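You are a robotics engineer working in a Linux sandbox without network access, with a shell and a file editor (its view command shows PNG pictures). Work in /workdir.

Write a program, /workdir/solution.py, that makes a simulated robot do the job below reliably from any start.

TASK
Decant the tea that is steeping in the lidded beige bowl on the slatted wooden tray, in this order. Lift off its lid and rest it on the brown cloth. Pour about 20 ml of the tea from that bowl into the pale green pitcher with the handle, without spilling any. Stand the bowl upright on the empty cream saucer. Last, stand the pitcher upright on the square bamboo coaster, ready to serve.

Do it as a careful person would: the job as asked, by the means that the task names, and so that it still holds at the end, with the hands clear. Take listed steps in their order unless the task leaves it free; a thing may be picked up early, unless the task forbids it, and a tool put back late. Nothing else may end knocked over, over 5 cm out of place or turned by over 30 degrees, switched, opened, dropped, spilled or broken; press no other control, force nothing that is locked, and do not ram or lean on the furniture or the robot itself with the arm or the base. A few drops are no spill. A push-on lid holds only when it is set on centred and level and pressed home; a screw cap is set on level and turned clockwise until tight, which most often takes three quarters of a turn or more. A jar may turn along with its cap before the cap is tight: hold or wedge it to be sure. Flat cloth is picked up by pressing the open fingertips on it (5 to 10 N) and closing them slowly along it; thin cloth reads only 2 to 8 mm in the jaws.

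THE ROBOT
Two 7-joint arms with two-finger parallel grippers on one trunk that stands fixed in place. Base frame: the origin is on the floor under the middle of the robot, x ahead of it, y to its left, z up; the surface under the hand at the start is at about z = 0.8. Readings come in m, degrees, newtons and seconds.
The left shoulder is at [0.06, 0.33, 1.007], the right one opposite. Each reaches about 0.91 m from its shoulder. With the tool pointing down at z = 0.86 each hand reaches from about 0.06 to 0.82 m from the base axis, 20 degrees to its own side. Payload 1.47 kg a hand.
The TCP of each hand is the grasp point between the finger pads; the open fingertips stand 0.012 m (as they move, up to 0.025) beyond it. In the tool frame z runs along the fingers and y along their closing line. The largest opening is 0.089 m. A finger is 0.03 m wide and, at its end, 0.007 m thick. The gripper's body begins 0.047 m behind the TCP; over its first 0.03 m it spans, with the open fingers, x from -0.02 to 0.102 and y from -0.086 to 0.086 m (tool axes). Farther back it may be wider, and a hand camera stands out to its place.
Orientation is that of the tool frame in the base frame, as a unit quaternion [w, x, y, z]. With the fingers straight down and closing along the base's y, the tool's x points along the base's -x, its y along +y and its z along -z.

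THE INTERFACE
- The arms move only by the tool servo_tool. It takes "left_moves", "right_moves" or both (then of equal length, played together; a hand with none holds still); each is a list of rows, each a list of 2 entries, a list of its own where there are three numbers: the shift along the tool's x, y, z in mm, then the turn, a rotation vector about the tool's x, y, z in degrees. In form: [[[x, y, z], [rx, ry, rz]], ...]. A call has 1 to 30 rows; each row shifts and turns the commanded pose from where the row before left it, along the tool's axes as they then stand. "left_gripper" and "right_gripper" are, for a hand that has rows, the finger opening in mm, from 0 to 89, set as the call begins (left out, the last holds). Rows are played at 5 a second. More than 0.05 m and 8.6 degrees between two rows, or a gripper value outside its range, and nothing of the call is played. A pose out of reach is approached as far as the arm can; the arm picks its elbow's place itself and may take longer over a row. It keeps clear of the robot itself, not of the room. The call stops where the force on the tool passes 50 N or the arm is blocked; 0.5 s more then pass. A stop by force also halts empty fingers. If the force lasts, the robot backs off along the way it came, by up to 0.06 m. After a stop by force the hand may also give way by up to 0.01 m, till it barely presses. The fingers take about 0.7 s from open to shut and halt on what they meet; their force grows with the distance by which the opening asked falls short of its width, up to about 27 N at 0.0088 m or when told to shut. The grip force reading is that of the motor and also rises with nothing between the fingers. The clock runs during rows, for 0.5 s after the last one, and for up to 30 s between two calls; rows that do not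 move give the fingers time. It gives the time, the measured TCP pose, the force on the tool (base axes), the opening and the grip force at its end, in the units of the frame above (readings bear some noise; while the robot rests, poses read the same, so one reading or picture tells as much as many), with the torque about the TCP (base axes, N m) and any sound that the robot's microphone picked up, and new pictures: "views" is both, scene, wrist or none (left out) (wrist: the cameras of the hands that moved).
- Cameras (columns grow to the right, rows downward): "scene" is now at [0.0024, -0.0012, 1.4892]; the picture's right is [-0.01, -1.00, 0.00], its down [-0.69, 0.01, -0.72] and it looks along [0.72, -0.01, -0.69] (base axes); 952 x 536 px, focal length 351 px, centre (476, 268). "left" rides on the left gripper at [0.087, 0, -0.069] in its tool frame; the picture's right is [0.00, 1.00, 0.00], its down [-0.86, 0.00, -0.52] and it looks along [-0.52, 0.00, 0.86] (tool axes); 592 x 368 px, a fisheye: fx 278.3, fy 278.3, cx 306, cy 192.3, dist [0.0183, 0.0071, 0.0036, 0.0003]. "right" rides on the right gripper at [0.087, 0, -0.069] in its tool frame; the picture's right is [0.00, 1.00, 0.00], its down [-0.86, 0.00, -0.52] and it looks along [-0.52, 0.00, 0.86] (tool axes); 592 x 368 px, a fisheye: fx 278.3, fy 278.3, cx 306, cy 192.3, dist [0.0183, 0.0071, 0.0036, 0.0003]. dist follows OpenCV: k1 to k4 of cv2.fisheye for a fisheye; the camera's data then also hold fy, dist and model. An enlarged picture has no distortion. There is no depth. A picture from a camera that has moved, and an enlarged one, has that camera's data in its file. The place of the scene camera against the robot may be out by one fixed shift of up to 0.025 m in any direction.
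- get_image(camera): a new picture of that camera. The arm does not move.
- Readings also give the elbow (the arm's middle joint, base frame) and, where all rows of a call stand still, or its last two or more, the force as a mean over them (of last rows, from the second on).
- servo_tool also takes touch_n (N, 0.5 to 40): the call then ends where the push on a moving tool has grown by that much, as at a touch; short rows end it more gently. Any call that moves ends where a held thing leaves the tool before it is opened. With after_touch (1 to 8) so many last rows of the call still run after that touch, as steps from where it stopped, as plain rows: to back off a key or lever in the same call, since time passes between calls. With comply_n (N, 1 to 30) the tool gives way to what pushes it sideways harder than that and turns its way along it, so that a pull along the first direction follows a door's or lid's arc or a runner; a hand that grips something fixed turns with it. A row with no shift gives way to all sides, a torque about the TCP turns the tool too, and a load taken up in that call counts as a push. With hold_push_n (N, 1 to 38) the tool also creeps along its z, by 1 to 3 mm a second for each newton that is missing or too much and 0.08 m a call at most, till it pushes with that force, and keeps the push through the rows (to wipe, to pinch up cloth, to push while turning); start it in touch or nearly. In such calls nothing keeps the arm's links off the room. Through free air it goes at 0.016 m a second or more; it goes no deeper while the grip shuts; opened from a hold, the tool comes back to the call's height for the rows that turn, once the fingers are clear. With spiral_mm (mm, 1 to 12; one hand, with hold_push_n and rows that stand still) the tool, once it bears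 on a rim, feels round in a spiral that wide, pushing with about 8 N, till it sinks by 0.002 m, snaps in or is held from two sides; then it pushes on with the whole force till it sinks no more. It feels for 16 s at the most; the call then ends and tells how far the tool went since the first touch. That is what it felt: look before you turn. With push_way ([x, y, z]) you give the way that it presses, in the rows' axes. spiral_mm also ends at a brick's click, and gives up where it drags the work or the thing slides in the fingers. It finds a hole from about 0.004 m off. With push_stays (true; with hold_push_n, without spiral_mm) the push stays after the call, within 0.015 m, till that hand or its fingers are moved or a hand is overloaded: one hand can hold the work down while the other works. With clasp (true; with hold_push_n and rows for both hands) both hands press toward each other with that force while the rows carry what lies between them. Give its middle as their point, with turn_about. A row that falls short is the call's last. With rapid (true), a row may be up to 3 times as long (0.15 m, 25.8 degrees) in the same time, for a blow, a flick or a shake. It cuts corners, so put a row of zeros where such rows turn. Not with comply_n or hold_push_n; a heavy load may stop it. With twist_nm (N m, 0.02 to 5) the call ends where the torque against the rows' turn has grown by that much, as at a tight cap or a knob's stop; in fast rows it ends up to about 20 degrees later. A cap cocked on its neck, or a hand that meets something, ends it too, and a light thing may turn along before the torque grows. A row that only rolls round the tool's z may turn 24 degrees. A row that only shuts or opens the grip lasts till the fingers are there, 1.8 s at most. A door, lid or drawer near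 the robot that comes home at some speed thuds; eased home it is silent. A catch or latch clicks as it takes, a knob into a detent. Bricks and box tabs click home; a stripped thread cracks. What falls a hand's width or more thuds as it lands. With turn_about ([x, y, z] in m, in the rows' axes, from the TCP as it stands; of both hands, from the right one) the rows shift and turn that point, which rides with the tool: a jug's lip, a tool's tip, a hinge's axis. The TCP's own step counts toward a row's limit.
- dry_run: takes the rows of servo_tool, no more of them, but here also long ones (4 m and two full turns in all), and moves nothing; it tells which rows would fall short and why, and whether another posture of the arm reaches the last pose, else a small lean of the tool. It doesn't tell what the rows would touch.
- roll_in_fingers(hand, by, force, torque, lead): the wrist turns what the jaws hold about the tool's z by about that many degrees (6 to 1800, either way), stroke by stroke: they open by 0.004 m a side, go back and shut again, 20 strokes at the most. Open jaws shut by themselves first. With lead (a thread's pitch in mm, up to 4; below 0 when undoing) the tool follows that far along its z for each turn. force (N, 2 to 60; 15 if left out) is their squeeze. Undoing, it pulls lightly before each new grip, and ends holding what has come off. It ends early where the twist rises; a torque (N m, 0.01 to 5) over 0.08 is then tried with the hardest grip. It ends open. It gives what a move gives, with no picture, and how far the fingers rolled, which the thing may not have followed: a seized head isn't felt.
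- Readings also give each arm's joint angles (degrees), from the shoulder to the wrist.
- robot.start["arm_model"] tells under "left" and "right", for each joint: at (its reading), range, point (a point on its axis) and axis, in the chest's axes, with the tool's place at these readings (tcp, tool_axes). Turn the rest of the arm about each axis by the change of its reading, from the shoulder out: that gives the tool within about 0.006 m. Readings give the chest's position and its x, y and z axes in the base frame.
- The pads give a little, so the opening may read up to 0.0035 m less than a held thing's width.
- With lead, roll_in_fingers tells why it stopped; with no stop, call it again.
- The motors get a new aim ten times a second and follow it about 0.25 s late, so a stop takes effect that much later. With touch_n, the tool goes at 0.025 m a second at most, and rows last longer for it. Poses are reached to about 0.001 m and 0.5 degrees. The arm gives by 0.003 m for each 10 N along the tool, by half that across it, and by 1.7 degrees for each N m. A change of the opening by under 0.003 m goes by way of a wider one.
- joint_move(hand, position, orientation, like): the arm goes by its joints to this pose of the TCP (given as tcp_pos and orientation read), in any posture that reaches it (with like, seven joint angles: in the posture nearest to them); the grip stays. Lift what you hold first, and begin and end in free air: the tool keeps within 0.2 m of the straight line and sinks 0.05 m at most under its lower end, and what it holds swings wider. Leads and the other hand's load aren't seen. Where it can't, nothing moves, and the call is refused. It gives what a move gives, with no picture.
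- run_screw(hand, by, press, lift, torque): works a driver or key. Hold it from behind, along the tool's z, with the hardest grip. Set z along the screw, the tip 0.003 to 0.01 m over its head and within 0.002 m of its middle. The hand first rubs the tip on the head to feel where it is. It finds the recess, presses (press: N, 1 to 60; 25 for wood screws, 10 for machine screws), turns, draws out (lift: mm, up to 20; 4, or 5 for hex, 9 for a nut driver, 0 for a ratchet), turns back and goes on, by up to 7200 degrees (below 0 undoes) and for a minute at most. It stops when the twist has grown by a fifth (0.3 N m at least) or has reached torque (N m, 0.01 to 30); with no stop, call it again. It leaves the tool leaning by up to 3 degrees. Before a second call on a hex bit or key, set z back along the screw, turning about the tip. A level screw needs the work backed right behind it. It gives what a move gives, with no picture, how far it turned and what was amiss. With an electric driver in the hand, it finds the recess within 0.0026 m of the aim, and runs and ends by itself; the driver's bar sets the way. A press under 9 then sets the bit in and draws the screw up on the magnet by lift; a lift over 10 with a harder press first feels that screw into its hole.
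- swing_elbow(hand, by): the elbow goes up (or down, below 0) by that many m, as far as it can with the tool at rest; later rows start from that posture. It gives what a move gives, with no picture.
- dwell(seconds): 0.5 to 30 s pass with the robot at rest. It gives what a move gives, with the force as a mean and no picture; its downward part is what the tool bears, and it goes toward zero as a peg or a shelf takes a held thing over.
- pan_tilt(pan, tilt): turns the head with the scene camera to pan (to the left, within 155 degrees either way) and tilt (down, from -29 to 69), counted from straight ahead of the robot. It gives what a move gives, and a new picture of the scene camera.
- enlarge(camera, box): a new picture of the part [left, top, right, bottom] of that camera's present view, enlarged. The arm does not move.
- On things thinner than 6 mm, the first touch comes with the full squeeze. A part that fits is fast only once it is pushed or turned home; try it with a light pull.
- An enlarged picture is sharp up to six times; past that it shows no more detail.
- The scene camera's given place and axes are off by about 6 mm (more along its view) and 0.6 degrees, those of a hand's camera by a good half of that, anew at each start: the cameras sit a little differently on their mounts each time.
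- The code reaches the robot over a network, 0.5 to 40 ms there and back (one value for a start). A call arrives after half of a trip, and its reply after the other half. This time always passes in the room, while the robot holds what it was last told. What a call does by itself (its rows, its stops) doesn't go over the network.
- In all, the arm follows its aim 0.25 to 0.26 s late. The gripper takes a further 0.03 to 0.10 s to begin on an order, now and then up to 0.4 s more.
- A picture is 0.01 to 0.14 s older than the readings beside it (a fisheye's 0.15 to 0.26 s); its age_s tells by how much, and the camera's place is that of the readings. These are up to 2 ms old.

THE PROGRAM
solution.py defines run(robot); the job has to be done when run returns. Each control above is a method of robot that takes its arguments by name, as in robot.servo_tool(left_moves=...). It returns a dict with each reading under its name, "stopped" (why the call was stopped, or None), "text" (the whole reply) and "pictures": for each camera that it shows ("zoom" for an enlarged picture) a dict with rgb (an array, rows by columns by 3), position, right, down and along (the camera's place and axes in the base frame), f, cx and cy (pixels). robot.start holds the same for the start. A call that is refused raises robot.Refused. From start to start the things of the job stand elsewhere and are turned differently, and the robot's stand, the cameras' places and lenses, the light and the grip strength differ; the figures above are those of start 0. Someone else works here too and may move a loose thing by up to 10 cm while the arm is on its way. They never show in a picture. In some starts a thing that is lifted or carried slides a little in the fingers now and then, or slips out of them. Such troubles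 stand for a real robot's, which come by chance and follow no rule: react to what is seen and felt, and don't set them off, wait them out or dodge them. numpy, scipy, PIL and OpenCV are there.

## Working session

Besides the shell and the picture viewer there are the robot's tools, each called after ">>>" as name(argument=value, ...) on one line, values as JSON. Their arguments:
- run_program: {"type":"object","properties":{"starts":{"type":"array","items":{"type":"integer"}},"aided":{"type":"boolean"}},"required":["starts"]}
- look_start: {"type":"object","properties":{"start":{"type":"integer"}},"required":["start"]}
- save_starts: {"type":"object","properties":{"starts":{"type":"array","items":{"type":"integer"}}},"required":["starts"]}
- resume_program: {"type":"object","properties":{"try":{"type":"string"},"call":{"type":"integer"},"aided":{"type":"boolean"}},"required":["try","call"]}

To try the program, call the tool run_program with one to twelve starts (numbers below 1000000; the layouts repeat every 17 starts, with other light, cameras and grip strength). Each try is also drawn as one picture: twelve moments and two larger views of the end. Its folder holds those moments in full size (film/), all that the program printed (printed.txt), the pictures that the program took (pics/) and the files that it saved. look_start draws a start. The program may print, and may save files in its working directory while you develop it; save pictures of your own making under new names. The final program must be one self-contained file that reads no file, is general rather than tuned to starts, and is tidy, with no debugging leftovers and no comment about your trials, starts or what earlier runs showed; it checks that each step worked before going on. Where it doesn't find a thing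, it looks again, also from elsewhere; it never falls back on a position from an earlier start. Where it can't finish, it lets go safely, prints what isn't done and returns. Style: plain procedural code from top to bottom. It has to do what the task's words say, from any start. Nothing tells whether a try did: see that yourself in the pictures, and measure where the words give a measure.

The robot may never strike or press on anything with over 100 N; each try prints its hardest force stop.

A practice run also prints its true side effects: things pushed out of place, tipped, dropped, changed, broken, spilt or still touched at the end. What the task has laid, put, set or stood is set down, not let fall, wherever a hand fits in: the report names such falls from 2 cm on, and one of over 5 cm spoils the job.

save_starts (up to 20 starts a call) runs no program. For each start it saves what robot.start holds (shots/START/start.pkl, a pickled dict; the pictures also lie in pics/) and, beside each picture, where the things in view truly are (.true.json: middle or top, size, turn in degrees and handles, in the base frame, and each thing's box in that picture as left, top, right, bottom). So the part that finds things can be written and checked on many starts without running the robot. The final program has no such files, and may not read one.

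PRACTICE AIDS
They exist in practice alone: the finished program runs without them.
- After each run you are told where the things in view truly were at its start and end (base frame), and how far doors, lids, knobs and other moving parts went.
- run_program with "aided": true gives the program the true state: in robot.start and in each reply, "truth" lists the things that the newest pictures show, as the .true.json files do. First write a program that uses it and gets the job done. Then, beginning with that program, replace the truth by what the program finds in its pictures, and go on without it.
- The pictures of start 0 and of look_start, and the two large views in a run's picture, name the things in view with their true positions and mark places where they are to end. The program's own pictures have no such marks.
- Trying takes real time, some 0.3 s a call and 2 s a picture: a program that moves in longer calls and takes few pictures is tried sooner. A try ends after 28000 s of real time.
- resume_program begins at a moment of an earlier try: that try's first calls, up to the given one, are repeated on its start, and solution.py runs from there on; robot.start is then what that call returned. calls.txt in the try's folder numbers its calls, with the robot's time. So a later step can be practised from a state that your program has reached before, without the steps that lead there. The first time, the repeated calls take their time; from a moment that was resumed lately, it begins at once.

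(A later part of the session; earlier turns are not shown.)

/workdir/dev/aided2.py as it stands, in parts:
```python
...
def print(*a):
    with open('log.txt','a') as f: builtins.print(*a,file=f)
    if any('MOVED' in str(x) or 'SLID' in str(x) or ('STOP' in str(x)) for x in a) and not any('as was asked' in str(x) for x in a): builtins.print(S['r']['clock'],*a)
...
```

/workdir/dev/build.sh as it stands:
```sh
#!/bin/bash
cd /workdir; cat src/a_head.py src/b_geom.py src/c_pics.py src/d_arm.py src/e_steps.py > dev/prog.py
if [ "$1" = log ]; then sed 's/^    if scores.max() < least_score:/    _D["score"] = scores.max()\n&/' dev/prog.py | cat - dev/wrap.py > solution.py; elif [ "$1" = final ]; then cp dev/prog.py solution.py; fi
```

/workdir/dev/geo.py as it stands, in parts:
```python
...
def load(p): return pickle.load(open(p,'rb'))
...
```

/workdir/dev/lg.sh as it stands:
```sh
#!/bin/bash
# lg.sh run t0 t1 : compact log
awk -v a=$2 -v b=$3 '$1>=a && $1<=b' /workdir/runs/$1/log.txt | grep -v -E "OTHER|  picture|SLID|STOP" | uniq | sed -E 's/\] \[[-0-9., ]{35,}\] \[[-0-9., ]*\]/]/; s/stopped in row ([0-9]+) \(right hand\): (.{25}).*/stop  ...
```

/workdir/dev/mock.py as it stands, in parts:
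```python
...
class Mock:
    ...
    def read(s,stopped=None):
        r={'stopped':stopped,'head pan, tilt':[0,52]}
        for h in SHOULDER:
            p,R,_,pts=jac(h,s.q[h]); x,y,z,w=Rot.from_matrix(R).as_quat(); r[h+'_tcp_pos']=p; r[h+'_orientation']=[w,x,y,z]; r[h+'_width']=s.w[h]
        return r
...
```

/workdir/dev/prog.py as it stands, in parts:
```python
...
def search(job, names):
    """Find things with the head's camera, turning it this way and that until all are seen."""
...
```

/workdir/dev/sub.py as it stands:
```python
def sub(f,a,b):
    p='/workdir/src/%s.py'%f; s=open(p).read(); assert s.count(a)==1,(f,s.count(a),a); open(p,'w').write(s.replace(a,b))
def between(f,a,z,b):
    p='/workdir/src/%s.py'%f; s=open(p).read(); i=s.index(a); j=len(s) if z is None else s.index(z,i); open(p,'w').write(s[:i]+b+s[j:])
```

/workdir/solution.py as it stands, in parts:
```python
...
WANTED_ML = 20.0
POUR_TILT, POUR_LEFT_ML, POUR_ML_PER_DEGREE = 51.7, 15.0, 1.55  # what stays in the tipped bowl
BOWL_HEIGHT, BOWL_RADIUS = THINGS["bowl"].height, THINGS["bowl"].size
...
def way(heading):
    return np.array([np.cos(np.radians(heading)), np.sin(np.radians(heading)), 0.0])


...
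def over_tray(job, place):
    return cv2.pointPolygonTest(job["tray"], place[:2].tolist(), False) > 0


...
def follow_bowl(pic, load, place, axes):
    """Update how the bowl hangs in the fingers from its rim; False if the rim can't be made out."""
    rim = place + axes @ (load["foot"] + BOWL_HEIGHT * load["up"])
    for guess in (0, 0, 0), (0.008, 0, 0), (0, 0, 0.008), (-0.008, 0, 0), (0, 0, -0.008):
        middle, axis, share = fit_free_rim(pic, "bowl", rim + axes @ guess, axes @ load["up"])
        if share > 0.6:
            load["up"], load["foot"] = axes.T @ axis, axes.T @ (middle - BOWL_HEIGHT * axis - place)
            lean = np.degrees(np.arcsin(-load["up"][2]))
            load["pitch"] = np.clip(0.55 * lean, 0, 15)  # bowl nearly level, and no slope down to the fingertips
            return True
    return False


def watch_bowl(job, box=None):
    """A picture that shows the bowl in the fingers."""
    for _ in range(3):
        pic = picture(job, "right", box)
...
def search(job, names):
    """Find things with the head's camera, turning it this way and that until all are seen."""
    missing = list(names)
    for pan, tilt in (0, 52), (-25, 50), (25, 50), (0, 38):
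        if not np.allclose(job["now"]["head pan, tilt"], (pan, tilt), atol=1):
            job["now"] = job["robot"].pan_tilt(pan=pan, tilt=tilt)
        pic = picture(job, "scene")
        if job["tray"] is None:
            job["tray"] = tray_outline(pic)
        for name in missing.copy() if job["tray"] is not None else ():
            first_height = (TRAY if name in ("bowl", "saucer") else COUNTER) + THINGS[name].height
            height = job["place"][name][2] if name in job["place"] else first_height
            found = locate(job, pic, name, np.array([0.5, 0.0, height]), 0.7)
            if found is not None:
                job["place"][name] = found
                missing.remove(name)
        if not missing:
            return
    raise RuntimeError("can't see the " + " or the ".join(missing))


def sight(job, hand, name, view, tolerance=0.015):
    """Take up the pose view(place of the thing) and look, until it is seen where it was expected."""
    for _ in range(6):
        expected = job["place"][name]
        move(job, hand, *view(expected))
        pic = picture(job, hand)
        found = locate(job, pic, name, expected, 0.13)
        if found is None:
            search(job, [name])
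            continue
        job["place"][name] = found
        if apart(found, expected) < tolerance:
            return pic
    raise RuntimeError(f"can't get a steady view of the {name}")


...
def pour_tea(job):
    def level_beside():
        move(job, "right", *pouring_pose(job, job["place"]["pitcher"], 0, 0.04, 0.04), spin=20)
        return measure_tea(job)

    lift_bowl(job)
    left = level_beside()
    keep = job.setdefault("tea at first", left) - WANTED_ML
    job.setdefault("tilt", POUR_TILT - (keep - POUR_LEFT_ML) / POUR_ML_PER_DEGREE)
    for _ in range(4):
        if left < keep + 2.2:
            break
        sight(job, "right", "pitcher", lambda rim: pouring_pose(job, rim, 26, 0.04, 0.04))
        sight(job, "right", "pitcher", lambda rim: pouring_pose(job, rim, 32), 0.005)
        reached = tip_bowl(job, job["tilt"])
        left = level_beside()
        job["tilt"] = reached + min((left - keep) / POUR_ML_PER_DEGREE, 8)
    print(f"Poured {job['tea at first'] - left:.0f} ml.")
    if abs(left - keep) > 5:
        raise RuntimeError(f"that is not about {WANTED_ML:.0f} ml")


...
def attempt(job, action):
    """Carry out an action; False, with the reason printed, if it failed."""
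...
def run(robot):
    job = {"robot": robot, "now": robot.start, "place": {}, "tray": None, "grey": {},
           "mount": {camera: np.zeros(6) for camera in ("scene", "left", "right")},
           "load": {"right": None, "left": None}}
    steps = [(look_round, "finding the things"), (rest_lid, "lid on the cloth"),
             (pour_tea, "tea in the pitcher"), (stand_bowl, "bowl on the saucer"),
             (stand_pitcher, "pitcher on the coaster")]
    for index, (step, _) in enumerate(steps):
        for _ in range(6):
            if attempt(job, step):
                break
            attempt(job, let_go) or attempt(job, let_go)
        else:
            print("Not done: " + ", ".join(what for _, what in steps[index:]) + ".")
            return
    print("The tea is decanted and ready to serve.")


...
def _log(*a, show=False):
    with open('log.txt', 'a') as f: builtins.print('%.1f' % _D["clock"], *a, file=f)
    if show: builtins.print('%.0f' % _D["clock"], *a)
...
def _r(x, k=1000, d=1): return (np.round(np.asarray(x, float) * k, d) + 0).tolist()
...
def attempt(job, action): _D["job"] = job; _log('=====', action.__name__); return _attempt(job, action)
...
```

```bash
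cd /workdir; dev/lg.sh 052_start217 100 167
```

```text
102.7 pour_tea r [275.7, -169.2, 959.5] 0.0709 1.2   | [9, 0, 9] 12 -44.0
105.2 pour_tea/measure_tea/measure_tea r [274.7, -170.3, 965] 0.0709 0.9   | [9, 0, 10] 1 -45.0
106.5 pour_tea/measure_tea/measure_tea/rest r [274.8, -170.4, 965] 0.0709 0.8   | [9, 0, 10] 1 -45.0
106.5    follow True [-17, 0.1, 21.7] tilt 0.9 side -0.6 fwd -24.8 err [0.2, -0.7, -0.5]
106.5    tea 35.0
109.0 pour_tea/sight r [265.7, -166.7, 929.2] 0.0709 0.5   | [9, 0, 10] 26 -57.0
109.0    follow True [-17.3, 0.3, 21.6] tilt 25.7 side -0.4 fwd -24.2 err [-0.1, -0.1, -1.1]
109.0    find pitcher [326.2, -87.4, 873] score 0.98 err [-0.5, 0]
111.0 pour_tea/sight r [270.7, -113.2, 924.7] 0.0709 0.5   | [9, 0, 10] 32 -59.0
111.0    follow True [-16.9, 0.3, 21.6] tilt 32.3 side -0.3 fwd -24.4 err [-0.4, -0.2, -0.9]
111.0    find pitcher [326.2, -87.7, 873] score 0.98 err [-0.5, -0.3]
113.8 pour_tea/tip_bowl r [268.4, -111.3, 917.3] 0.0709 1.1   | [9, 0, 9] 38 -62.0 | [9, 0, 10] 38 -62.0
113.8    follow True [-16.8, 0, 21.7] tilt 38.0 side -0.2 fwd -24.7 err [-0.1, -0.2, -0.6]
116.9 pour_tea/tip_bowl r [269, -108.6, 923.4] 0.0709 1.1   | [9, 0, 9] 44 -66.0
116.9    follow True [-17.1, 0.3, 21.9] tilt 44.5 side -0.4 fwd -24.8 err [-0.9, -0.2, -0.6]
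119.3 pour_tea/tip_bowl r [269, -108.8, 928.3] 0.0709 0.9   | [9, 0, 10] 49 -69.0
119.3    follow True [-17, 0.2, 21.8] tilt 48.6 side -0.6 fwd -24.7 err [-0.4, -0.3, 0]
121.5 pour_tea/tip_bowl r [270.7, -107.4, 932.1] 0.0709 1.0   | [9, 0, 9] 52 -71.0
124.4 pour_tea/tip_bowl/rest r [270.8, -107.4, 932] 0.0709 1.2   | [9, 0, 9] 52 -71.0
124.4    follow True [-17, 0.6, 21.9] tilt 51.6 side -1.0 fwd -24.4 err [-1.2, 0.4, -0.8]
127.4 pour_tea/tip_bowl r [269.8, -112.3, 923.5] 0.0709 0.9   | [9, 0, 10] 32 -59.0
128.6 pour_tea/tip_bowl/rest r [269.9, -112.4, 923.6] 0.0709 1.1   | [9, 0, 10] 32 -59.0
131.5 pour_tea r [269.1, -166.3, 960.6] 0.0709 1.2   | [9, 0, 10] 11 -44.0
134.0 pour_tea/measure_tea/measure_tea r [269.6, -166, 965.4] 0.0709 0.7   | [9, 0, 9] 0 -44.0
135.4 pour_tea/measure_tea/measure_tea/rest r [269.6, -166, 965.4] 0.0709 0.9   | [9, 0, 9] 0 -44.0
135.4    follow True [-17, 0.6, 21.3] tilt 0.4 side -0.8 fwd -24.5 err [0.4, -0.3, -1]
135.4    tea 17.5
137.9 pour_tea/sight r [260.2, -166.3, 930.5] 0.0709 0.8   | [9, 0, 9] 26 -55.0
137.9    follow True [-17.5, 0.4, 21.1] tilt 26.2 side -0.3 fwd -24.1 err [-0.6, -0.1, -1]
137.9    find pitcher [326.3, -87.7, 873] score 0.84 err [-0.4, -0.3]
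139.9 pour_tea/sight r [269.8, -112.1, 923.4] 0.0709 1.5   | [9, 0, 10] 32 -59.0
139.9    follow True [-17.3, -0.1, 21.8] tilt 32.2 side -0.3 fwd -24.2 err [-0.9, -0.1, -0.2]
139.9    find pitcher [325.9, -87.7, 873] score 1.00 err [-0.8, -0.3]
142.8 pour_tea/tip_bowl r [268.7, -112.1, 916.9] 0.0709 1.0   | [9, 1, 9] 37 -62.0
142.8    follow True [-17.1, 0.4, 21.7] tilt 37.6 side -0.3 fwd -24.5 err [-0.8, 0, -0.3]
146.2 pour_tea/tip_bowl r [270, -109.1, 926] 0.0709 0.6   | [8, 0, 9] 46 -67.0
146.2    follow True [-17.1, 0.2, 21.8] tilt 46.5 side -0.3 fwd -24.6 err [-0.7, 0.3, -0.1]
148.6 pour_tea/tip_bowl r [269.1, -107.6, 932.1] 0.0709 0.3   | [9, 0, 9] 50 -70.0
148.6    follow True [-17.3, 1.2, 21.3] tilt 48.9 side -1.5 fwd -24.1 err [-0.8, -0.3, -0.8]
151.0 pour_tea/tip_bowl r [269.6, -107.3, 932.9] 0.0709 0.7   | [9, 1, 9] 54 -71.0
153.9 pour_tea/tip_bowl/rest r [269.5, -107.3, 932.9] 0.0709 0.9   | [9, 1, 9] 54 -71.0
153.9    follow True [-17.6, 1.8, 22.5] tilt 52.5 side -2.3 fwd -25.4 err [-1.6, 0.2, -1.1]
157.0 pour_tea/tip_bowl r [269.3, -113.1, 925] 0.0709 1.3   | [9, 0, 9] 33 -59.0
158.1 pour_tea/tip_bowl/rest r [269.3, -113.1, 925] 0.0709 0.8   | [9, 0, 9] 34 -59.0
161.2 pour_tea r [268.1, -166.2, 960.3] 0.0709 0.9   | [9, 0, 9] 11 -44.0
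163.8 pour_tea/measure_tea/measure_tea r [268.9, -166.5, 965.9] 0.0709 0.9   | [9, 1, 9] 2 -44.0
165.1 pour_tea/measure_tea/measure_tea/rest r [268.9, -166.5, 965.9] 0.0709 0.8   | [9, 1, 9] 2 -44.0
165.1    follow True [-17, 0.4, 21.5] tilt 1.8 side -0.7 fwd -24.5 err [-0.5, -0.5, -0.9]
165.1    tea 11.25
165.1 Poured 24 ml.
165.1 ===== stand_bowl
```

```bash
cd /workdir; cat > dev/t26.py <<'E'
import sys,glob,re,numpy as np
rows=[]
for d in sorted(sum([glob.glob(g) for g in sys.argv[1:]],[])):
    try: L=open(d+'/log.txt').read().splitlines()
    except: continue
    F=[];tt=0;first=None;n=0
    for l in L:
        m=re.search(r'follow True .* tilt ([\d.]+) side ([-\d.]+) fwd ([-\d.]+)',l)
        if m: F.append(tuple(map(float,m.groups())))
        m=re.search(r'held bowl \[.*\] (\d+)',l)
        if m: tt=max(tt,int(m[1]))
        m=re.search(r'   tea ([\d.]+)',l)
        if m:
            if tt>45 and len(F)>=7:
                s=[f[1] for f in F]; t=F[-2][0]
                print(d[5:],n,'side',lv,s[-7:],'fwd',[f[2] for f in F[-7:]],'tilt',t,tt,'left',m[1])
                if n==0: rows.append((float(m[1]),tt,t,t-s[-2]+np.mean(s[-7:-4]),t-s[-2]+lv,t-s[-2]+np.mean(s[-7:-3]),t-s[-2]))
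                n+=1
            lv=F[-1][1];F=[];tt=0
R=np.array(rows)
for k,nm in enumerate(['true','last','mean26-38','level','mean26-45','none'],1):
    p=np.polyfit(R[:,k],R[:,0],1); print(nm,'slope %.2f'%p[0],'res %.2f'%np.std(R[:,0]-np.polyval(p,R[:,k])),'at15 %.2f'%((15-p[1])/p[0]),'vs true %.2f +- %.2f'%(np.mean(R[:,k]-R[:,1]),np.std(R[:,k]-R[:,1])), 'res1.55 %.2f'%np.std(R[:,0]+1.55*R[:,k]))
print(np.std(R[:,0]))
E
python dev/t26.py 'runs/03[5-9]*' 'runs/04[0-4]*' 'runs/052*'
```

```text
Traceback (most recent call last):
  File "/workdir/dev/t26.py", line 19, in <module>
    lv=F[-1][1];F=[];tt=0
       ~^^^^
IndexError: list index out of range
```

```bash
cd /workdir; sed -i 's/lv=F\[-1\]\[1\];/lv=F[-1][1] if F else 0;/' dev/t26.py; python dev/t26.py 'runs/03[5-9]*' 'runs/04[0-4]*' 'runs/052*'
```

```text
038_start67 0 side -0.9 [-0.7, -1.1, -1.3, -1.0, -1.3, -1.0, -0.7] fwd [-10.4, -10.0, -10.4, -10.8, -9.4, -9.5, -10.3] tilt 9.7 54 left 11.5
039_start55 0 side -0.4 [0.1, 0.3, -0.4, -0.8, -0.6, -0.7, -0.1] fwd [-15.4, -15.3, -15.1, -14.8, -14.8, -14.7, -15.2] tilt 51.4 52 left 14.75
044_start60 0 side 0.2 [1.0, 1.3, 0.7, 0.1, 0.1, 0.1, 0.1] fwd [-25.3, -25.2, -25.4, -26.4, -26.9, -26.9, -24.6] tilt 51.4 51 left 18.25
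044_start60 1 side 0.1 [0.8, 1.3, 0.9, -0.0, 0.1, -0.0, -0.0] fwd [-24.9, -25.0, -25.2, -26.0, -26.6, -26.8, -24.4] tilt 53.6 53 left 16.0
044_start61 0 side -0.0 [0.4, 0.4, 0.4, 0.2, 0.0, -1.3, 0.2] fwd [-23.4, -23.7, -23.7, -23.8, -23.7, -24.6, -23.7] tilt 50.5 52 left 14.25
044_start63 0 side -0.5 [-0.3, -0.3, -0.4, -0.5, -0.4, -0.4, -0.6] fwd [-24.0, -24.0, -23.9, -24.2, -24.0, -24.3, -24.1] tilt 52.3 52 left 15.0
044_start69 0 side -1.6 [-1.8, -1.4, -1.8, -2.3, -3.0, -2.8, -1.8] fwd [-22.7, -23.7, -23.6, -22.5, -22.1, -22.2, -23.7] tilt 52.5 54 left 11.75
052_start210 0 side -1.6 [-1.2, -1.2, -1.2, -1.7, -1.8, -1.7, -1.2] fwd [-13.8, -14.0, -14.0, -13.8, -13.6, -13.8, -14.3] tilt 51.8 53 left 13.25
052_start213 0 side -1.4 [-0.4, -0.8, -0.9, -1.6, -1.4, -1.3, -1.4] fwd [-24.8, -24.7, -24.7, -25.9, -26.3, -26.6, -24.2] tilt 52.0 52 left 17.5
052_start213 1 side -1.4 [-0.6, -0.6, -1.0, -1.4, -1.4, -1.6, -1.4] fwd [-24.6, -24.9, -24.5, -26.2, -26.4, -26.3, -24.0] tilt 53.5 54 left 14.5
052_start214 0 side 0.2 [0.3, 0.3, 0.4, 0.1, -1.0, -1.3, 0.1] fwd [-23.1, -22.7, -22.9, -23.0, -23.7, -23.7, -23.1] tilt 51.7 53 left 15.25
052_start215 0 side -0.1 [0.4, 0.2, -0.2, -0.9, -1.3, -1.2, -0.1] fwd [-24.1, -24.4, -23.7, -25.7, -25.4, -25.7, -24.0] tilt 51.8 52 left 14.75
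052_start216 0 side 0.2 [0.6, 0.5, 0.5, 0.2, 0.3, 0.5, 0.2] fwd [-23.7, -23.8, -23.7, -23.3, -23.5, -23.9, -23.7] tilt 52.3 52 left 16.75
052_start216 1 side 0.2 [0.6, 0.4, 0.4, 0.0, 0.4, -0.3, 0.0] fwd [-23.7, -23.7, -23.5, -23.1, -23.6, -23.6, -23.7] tilt 52.9 53 left 13.25
052_start217 0 side -0.6 [-0.4, -0.3, -0.2, -0.4, -0.6, -1.0, -0.8] fwd [-24.2, -24.4, -24.7, -24.8, -24.7, -24.4, -24.5] tilt 51.6 52 left 17.5
052_start217 1 side -0.8 [-0.3, -0.3, -0.3, -0.3, -1.5, -2.3, -0.7] fwd [-24.1, -24.2, -24.5, -24.6, -24.1, -25.4, -24.5] tilt 52.5 54 left 11.25
052_start218 0 side -0.3 [-0.3, -0.4, -0.2, -1.5, -2.1, -1.6, -0.6] fwd [-22.3, -22.4, -22.6, -22.7, -22.8, -23.1, -22.5] tilt 52.4 54 left 12.25
052_start219 0 side -1.0 [-0.7, -0.7, -0.8, -0.7, -2.6, -2.9, -1.1] fwd [-25.5, -25.6, -25.9, -25.6, -25.8, -27.1, -25.7] tilt 51.8 54 left 13.25
052_start220 0 side 0.0 [-0.0, -0.0, -0.2, -0.3, -0.7, -1.5, -0.1] fwd [-24.3, -24.3, -24.5, -24.5, -23.4, -23.3, -24.3] tilt 50.9 52 left 15.25
true slope -1.84 res 1.05 at15 52.46 vs true 0.00 +- 0.00 res1.55 1.09
last slope 0.08 res 1.86 at15 52.05 vs true -3.66 +- 10.89 res1.55 17.22
mean26-38 slope 0.07 res 1.88 at15 53.23 vs true -2.72 +- 11.13 res1.55 17.59
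level slope 0.07 res 1.89 at15 53.06 vs true -2.97 +- 11.03 res1.55 17.42
mean26-45 slope 0.08 res 1.88 at15 53.09 vs true -2.84 +- 11.10 res1.55 17.54
none slope 0.07 res 1.91 at15 53.76 vs true -2.45 +- 10.93 res1.55 17.26
2.041241452319315
```

```bash
cd /workdir; python dev/t26.py 'runs/039*' 'runs/04[0-4]*' 'runs/052*' | tail -7
```

```text
true slope -1.75 res 1.07 at15 52.49 vs true 0.00 +- 0.00 res1.55 1.08
last slope -0.84 res 1.86 at15 51.72 vs true -0.76 +- 0.81 res1.55 1.90
mean26-38 slope -1.82 res 1.54 at15 52.75 vs true 0.26 +- 0.52 res1.55 1.54
level slope -1.71 res 1.38 at15 52.46 vs true -0.03 +- 0.46 res1.55 1.39
mean26-45 slope -1.82 res 1.54 at15 52.62 vs true 0.13 +- 0.51 res1.55 1.55
none slope -1.26 res 1.33 at15 52.95 vs true 0.46 +- 0.48 res1.55 1.37
1.9120489330686545
```

```bash
cd /workdir; python - <<'E'
import glob,re,numpy as np
for f in sorted(glob.glob('runs/0*/log.txt')):
    if int(f[5:8]) in range(45,51): continue
    for l in open(f):
        m=re.search(r'^([\d.]+) (MOVED|OTHER) (.*?) (\[.*?\]) (\[.*?\])',l)
        if m:
            a,b=np.array(eval(m[4])),np.array(eval(m[5]))
            if np.linalg.norm(a-b)>0.02 and abs(a[2]-b[2])<0.002 and 'cup' not in m[3]: print(f[5:-8],m[1],m[3],a,b,round(np.linalg.norm(a-b),3))
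E
ls runs | wc -l; ls -d runs/*/log.txt | wc -l
```

```text
021_start43 43.5 green leaf [ 0.731 -0.023  0.851] [ 0.761 -0.014  0.851] 0.031
021_start45 40.5 green leaf [0.681 0.027 0.851] [0.711 0.036 0.851] 0.031
021_start46 0.0 green leaf [ 0.681 -0.023  0.851] [ 0.711 -0.014  0.851] 0.031
021_start46 143.8 bowl [ 0.736 -0.25   0.914] [ 0.715 -0.268  0.915] 0.028
021_start46 156.3 bowl [ 0.6   -0.405  0.83 ] [ 0.57  -0.378  0.83 ] 0.04
021_start47 65.4 green leaf [0.681 0.077 0.851] [0.711 0.086 0.851] 0.031
021_start48 41.9 green leaf [ 0.681 -0.023  0.851] [ 0.711 -0.014  0.851] 0.031
021_start49 42.4 green leaf [0.681 0.027 0.851] [0.711 0.036 0.851] 0.031
021_start50 0.0 green leaf [0.681 0.027 0.851] [0.711 0.036 0.851] 0.031
021_start51 41.7 green leaf [0.681 0.027 0.851] [0.711 0.036 0.851] 0.031
021_start53 44.0 green leaf [0.681 0.027 0.851] [0.711 0.036 0.851] 0.031
022_start43 44.7 green leaf [ 0.731 -0.023  0.851] [ 0.761 -0.014  0.851] 0.031
022_start46 0.0 green leaf [ 0.681 -0.023  0.851] [ 0.711 -0.014  0.851] 0.031
022_start47 66.1 green leaf [0.681 0.077 0.851] [0.711 0.086 0.851] 0.031
022_start52 42.6 green leaf [0.681 0.027 0.851] [0.711 0.036 0.851] 0.031
022_start54 42.0 green leaf [0.681 0.027 0.851] [0.711 0.036 0.851] 0.031
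022_start55 41.1 green leaf [ 0.681 -0.023  0.851] [ 0.711 -0.014  0.851] 0.031
022_start56 63.5 green leaf [0.681 0.027 0.851] [0.711 0.036 0.851] 0.031
022_start57 65.4 green leaf [0.681 0.127 0.851] [0.711 0.136 0.851] 0.031
022_start58 43.8 green leaf [0.681 0.027 0.851] [0.711 0.036 0.851] 0.031
022_start59 45.0 green leaf [ 0.731 -0.023  0.851] [ 0.761 -0.014  0.851] 0.031
026_start54 42.1 green leaf [0.681 0.027 0.851] [0.711 0.036 0.851] 0.031
026_start55 41.4 green leaf [ 0.681 -0.023  0.851] [ 0.711 -0.014  0.851] 0.031
026_start56 43.8 green leaf [0.681 0.027 0.851] [0.711 0.036 0.851] 0.031
026_start60 42.1 green leaf [ 0.731 -0.023  0.851] [ 0.761 -0.014  0.851] 0.031
026_start61 43.5 green leaf [ 0.681 -0.023  0.851] [ 0.711 -0.014  0.851] 0.031
026_start62 43.5 green leaf [0.681 0.027 0.851] [0.711 0.036 0.851] 0.031
026_start63 43.3 green leaf [ 0.681 -0.023  0.851] [ 0.711 -0.014  0.851] 0.031
026_start64 59.1 green leaf [0.681 0.077 0.851] [0.711 0.086 0.851] 0.031
026_start65 41.9 green leaf [ 0.681 -0.023  0.851] [ 0.711 -0.014  0.851] 0.031
026_start66 44.1 green leaf [0.681 0.027 0.851] [0.711 0.036 0.851] 0.031
032_start54 41.3 green leaf [0.681 0.027 0.851] [0.711 0.036 0.851] 0.031
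032_start61 40.4 green leaf [ 0.681 -0.023  0.851] [ 0.711 -0.014  0.851] 0.031
032_start62 41.9 green leaf [0.681 0.027 0.851] [0.711 0.036 0.851] 0.031
032_start63 62.7 green leaf [ 0.681 -0.023  0.851] [ 0.711 -0.014  0.851] 0.031
035_start55 42.3 green leaf [ 0.681 -0.023  0.851] [ 0.711 -0.014  0.851] 0.031
035_start56 42.3 green leaf [0.681 0.027 0.851] [0.711 0.036 0.851] 0.031
035_start61 41.6 green leaf [ 0.681 -0.023  0.851] [ 0.711 -0.014  0.851] 0.031
035_start62 84.9 green leaf [0.681 0.027 0.851] [0.711 0.036 0.851] 0.031
035_start67 42.8 green leaf [0.681 0.027 0.851] [0.711 0.036 0.851] 0.031
035_start67 245.6 tassel [ 0.595 -0.189  0.858] [ 0.593 -0.237  0.859] 0.048
035_start67 245.6 first charm coin [ 0.613 -0.195  0.852] [ 0.611 -0.233  0.852] 0.038
035_start67 245.6 second charm coin [ 0.625 -0.202  0.852] [ 0.625 -0.233  0.852] 0.031
035_start67 245.6 coin charm [ 0.639 -0.207  0.853] [ 0.639 -0.231  0.853] 0.024
035_start67 245.6 second tassel lock [ 0.569 -0.178  0.858] [ 0.564 -0.24   0.858] 0.062
035_start67 245.6 first tassel lock [ 0.569 -0.173  0.857] [ 0.562 -0.236  0.857] 0.063
035_start67 245.6 third tassel lock [ 0.568 -0.182  0.858] [ 0.566 -0.244  0.858] 0.062
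035_start67 245.6 fifth tassel lock [ 0.568 -0.191  0.857] [ 0.57  -0.252  0.858] 0.061
035_start67 255.7 fourth tassel lock tip [ 0.538 -0.184  0.842] [ 0.541 -0.261  0.842] 0.077
035_start67 255.7 third tassel lock tip [ 0.536 -0.176  0.842] [ 0.536 -0.255  0.842] 0.079
035_start67 255.7 second tassel lock tip [ 0.537 -0.169  0.843] [ 0.533 -0.249  0.842] 0.08
035_start67 255.7 first tassel lock tip [ 0.535 -0.161  0.841] [ 0.527 -0.243  0.84 ] 0.082
035_start67 259.3 fourth tassel lock [ 0.568 -0.187  0.858] [ 0.568 -0.248  0.858] 0.061
035_start67 280.5 charm loop [ 0.737 -0.255  0.851] [ 0.749 -0.224  0.851] 0.033
035_start68 40.9 green leaf [0.681 0.027 0.851] [0.711 0.036 0.851] 0.031
035_start69 42.4 green leaf [0.681 0.027 0.851] [0.711 0.036 0.851] 0.031
035_start70 40.7 green leaf [0.681 0.027 0.851] [0.711 0.036 0.851] 0.031
038_start67 40.7 green leaf [0.681 0.027 0.851] [0.711 0.036 0.851] 0.031
038_start67 73.7 saucer [ 0.756 -0.153  0.857] [ 0.759 -0.123  0.857] 0.03
038_start68 40.6 green leaf [0.681 0.027 0.851] [0.711 0.036 0.851] 0.031
039_start43 42.5 green leaf [ 0.731 -0.023  0.851] [ 0.761 -0.014  0.851] 0.031
039_start43 75.4 saucer [ 0.806 -0.202  0.857] [ 0.807 -0.172  0.857] 0.03
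039_start46 0.0 green leaf [ 0.681 -0.023  0.851] [ 0.711 -0.014  0.851] 0.031
039_start54 41.7 green leaf [0.681 0.027 0.851] [0.711 0.036 0.851] 0.031
039_start55 43.1 green leaf [ 0.681 -0.023  0.851] [ 0.711 -0.014  0.851] 0.031
039_start56 64.4 green leaf [0.681 0.027 0.851] [0.711 0.036 0.851] 0.031
039_start56 97.2 saucer [ 0.756 -0.152  0.857] [ 0.758 -0.122  0.857] 0.03
039_start68 42.2 green leaf [0.681 0.027 0.851] [0.711 0.036 0.851] 0.031
044_start60 42.1 green leaf [ 0.731 -0.023  0.851] [ 0.761 -0.014  0.851] 0.031
044_start61 42.3 green leaf [ 0.681 -0.023  0.851] [ 0.711 -0.014  0.851] 0.031
044_start62 40.1 green leaf [0.681 0.027 0.851] [0.711 0.036 0.851] 0.031
044_start63 41.0 green leaf [ 0.681 -0.023  0.851] [ 0.711 -0.014  0.851] 0.031
044_start69 41.2 green leaf [0.681 0.027 0.851] [0.711 0.036 0.851] 0.031
052_start210 54.0 green leaf [0.681 0.127 0.851] [0.711 0.136 0.851] 0.031
052_start213 39.6 green leaf [ 0.731 -0.023  0.851] [ 0.761 -0.014  0.851] 0.031
052_start214 39.2 green leaf [ 0.681 -0.023  0.851] [ 0.711 -0.014  0.851] 0.031
052_start215 38.6 green leaf [0.681 0.027 0.851] [0.711 0.036 0.851] 0.031
052_start216 38.2 green leaf [ 0.681 -0.023  0.851] [ 0.711 -0.014  0.851] 0.031
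052_start217 57.9 green leaf [0.681 0.077 0.851] [0.711 0.086 0.851] 0.031
052_start218 39.0 green leaf [ 0.681 -0.023  0.851] [ 0.711 -0.014  0.851] 0.031
052_start219 39.8 green leaf [0.681 0.027 0.851] [0.711 0.036 0.851] 0.031
052_start220 40.0 green leaf [0.681 0.027 0.851] [0.711 0.036 0.851] 0.031
138
104
```

```bash
cd /workdir; python - <<'E'
exec(open('/workdir/dev/sub.py').read())
sub('a_head','= 51.7, 15.0, 1.55','= 52.3, 15.0, 1.75')
sub('d_arm','''        if share > 0.6:
            load["up"], load["foot"] = axes.T @ axis, axes.T @ (middle - BOWL_HEIGHT * axis - place)
            lean = np.degrees(np.arcsin(-load["up"][2]))
            load["pitch"] = np.clip(0.55 * lean, 0, 15)  # bowl nearly level, and no slope down to the fingertips
            return True
    return False
''','''        if share > 0.6:
            break
    else:
        return False
    slid = np.linalg.norm(middle - rim) > 0.004 or axis @ axes @ load["up"] < np.cos(np.radians(3.5))
    if slid or axis[2] > np.cos(np.radians(20)):  # tea at the lip of a tipped bowl blurs its rim
        load["up"], load["foot"] = axes.T @ axis, axes.T @ (middle - BOWL_HEIGHT * axis - place)
        lean = np.degrees(np.arcsin(-load["up"][2]))
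        load["pitch"] = np.clip(0.55 * lean, 0, 15)  # bowl nearly level, and no slope down to the fingertips
    return True
''')
sub('d_arm','''    missing = list(names)
''','''    missing = job["missing"] = list(names)
''')
sub('d_arm','''def sight(job, hand''','''def search_again(job):
    """Look once more for what the head could not see, now that no arm is in the way."""
    if job["missing"]:
        search(job, job["missing"])


def sight(job, hand''')
sub('e_steps','''            attempt(job, let_go) or attempt(job, let_go)
''','''            if attempt(job, let_go) or attempt(job, let_go):
                attempt(job, search_again)
''')
sub('e_steps','''"place": {}, "tray": None,''','''"place": {}, "missing": [], "tray": None,''')
sub('e_steps','keep + 2.2','keep + 2.5')
E
cat > dev/exp13.py <<'E'

# ======== experiment: wrong beliefs
_sight = sight; _done = set(); _rng = np.random.default_rng()
def _spoil(job, name):
    p = job["place"][name]
    for _ in range(200):
        q = p + _rng.uniform(0.085, 0.1) * way(_rng.uniform(0, 360))
        if name in ("pitcher", "coaster") and not 0.23 < q[0] < 0.47: continue
        if name == "saucer" and not over_tray(job, q): continue
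        if name == "cloth" and cv2.pointPolygonTest(job["tray"], q[:2].tolist(), True) > -0.09: continue
        break
    job["place"][name] = q; _log('SPOIL', name, _r(q - p, d=0), show=True)
_lift_lid, _lift_bowl, _stand_bowl, _stand_pitcher, _search = lift_lid, lift_bowl, stand_bowl, stand_pitcher, search
def _once(job, key, *names):
    if key not in _done:
        _done.add(key)
        for n in names: _spoil(job, n)
def lift_lid(job, hand): _lift_lid(job, hand); _once(job, 1, "cloth")
def lift_bowl(job): _lift_bowl(job); _once(job, 2, "pitcher")
def stand_bowl(job): _once(job, 3, "saucer"); _stand_bowl(job)
def stand_pitcher(job): _once(job, 4, "pitcher", "coaster"); _stand_pitcher(job)
def search(job, names): _log('SEARCH', names, show=len(names) < 3); _search(job, names)
E
dev/build.sh log; cat dev/exp13.py >> solution.py; python -c "import solution"
```

```text
(no output)
```

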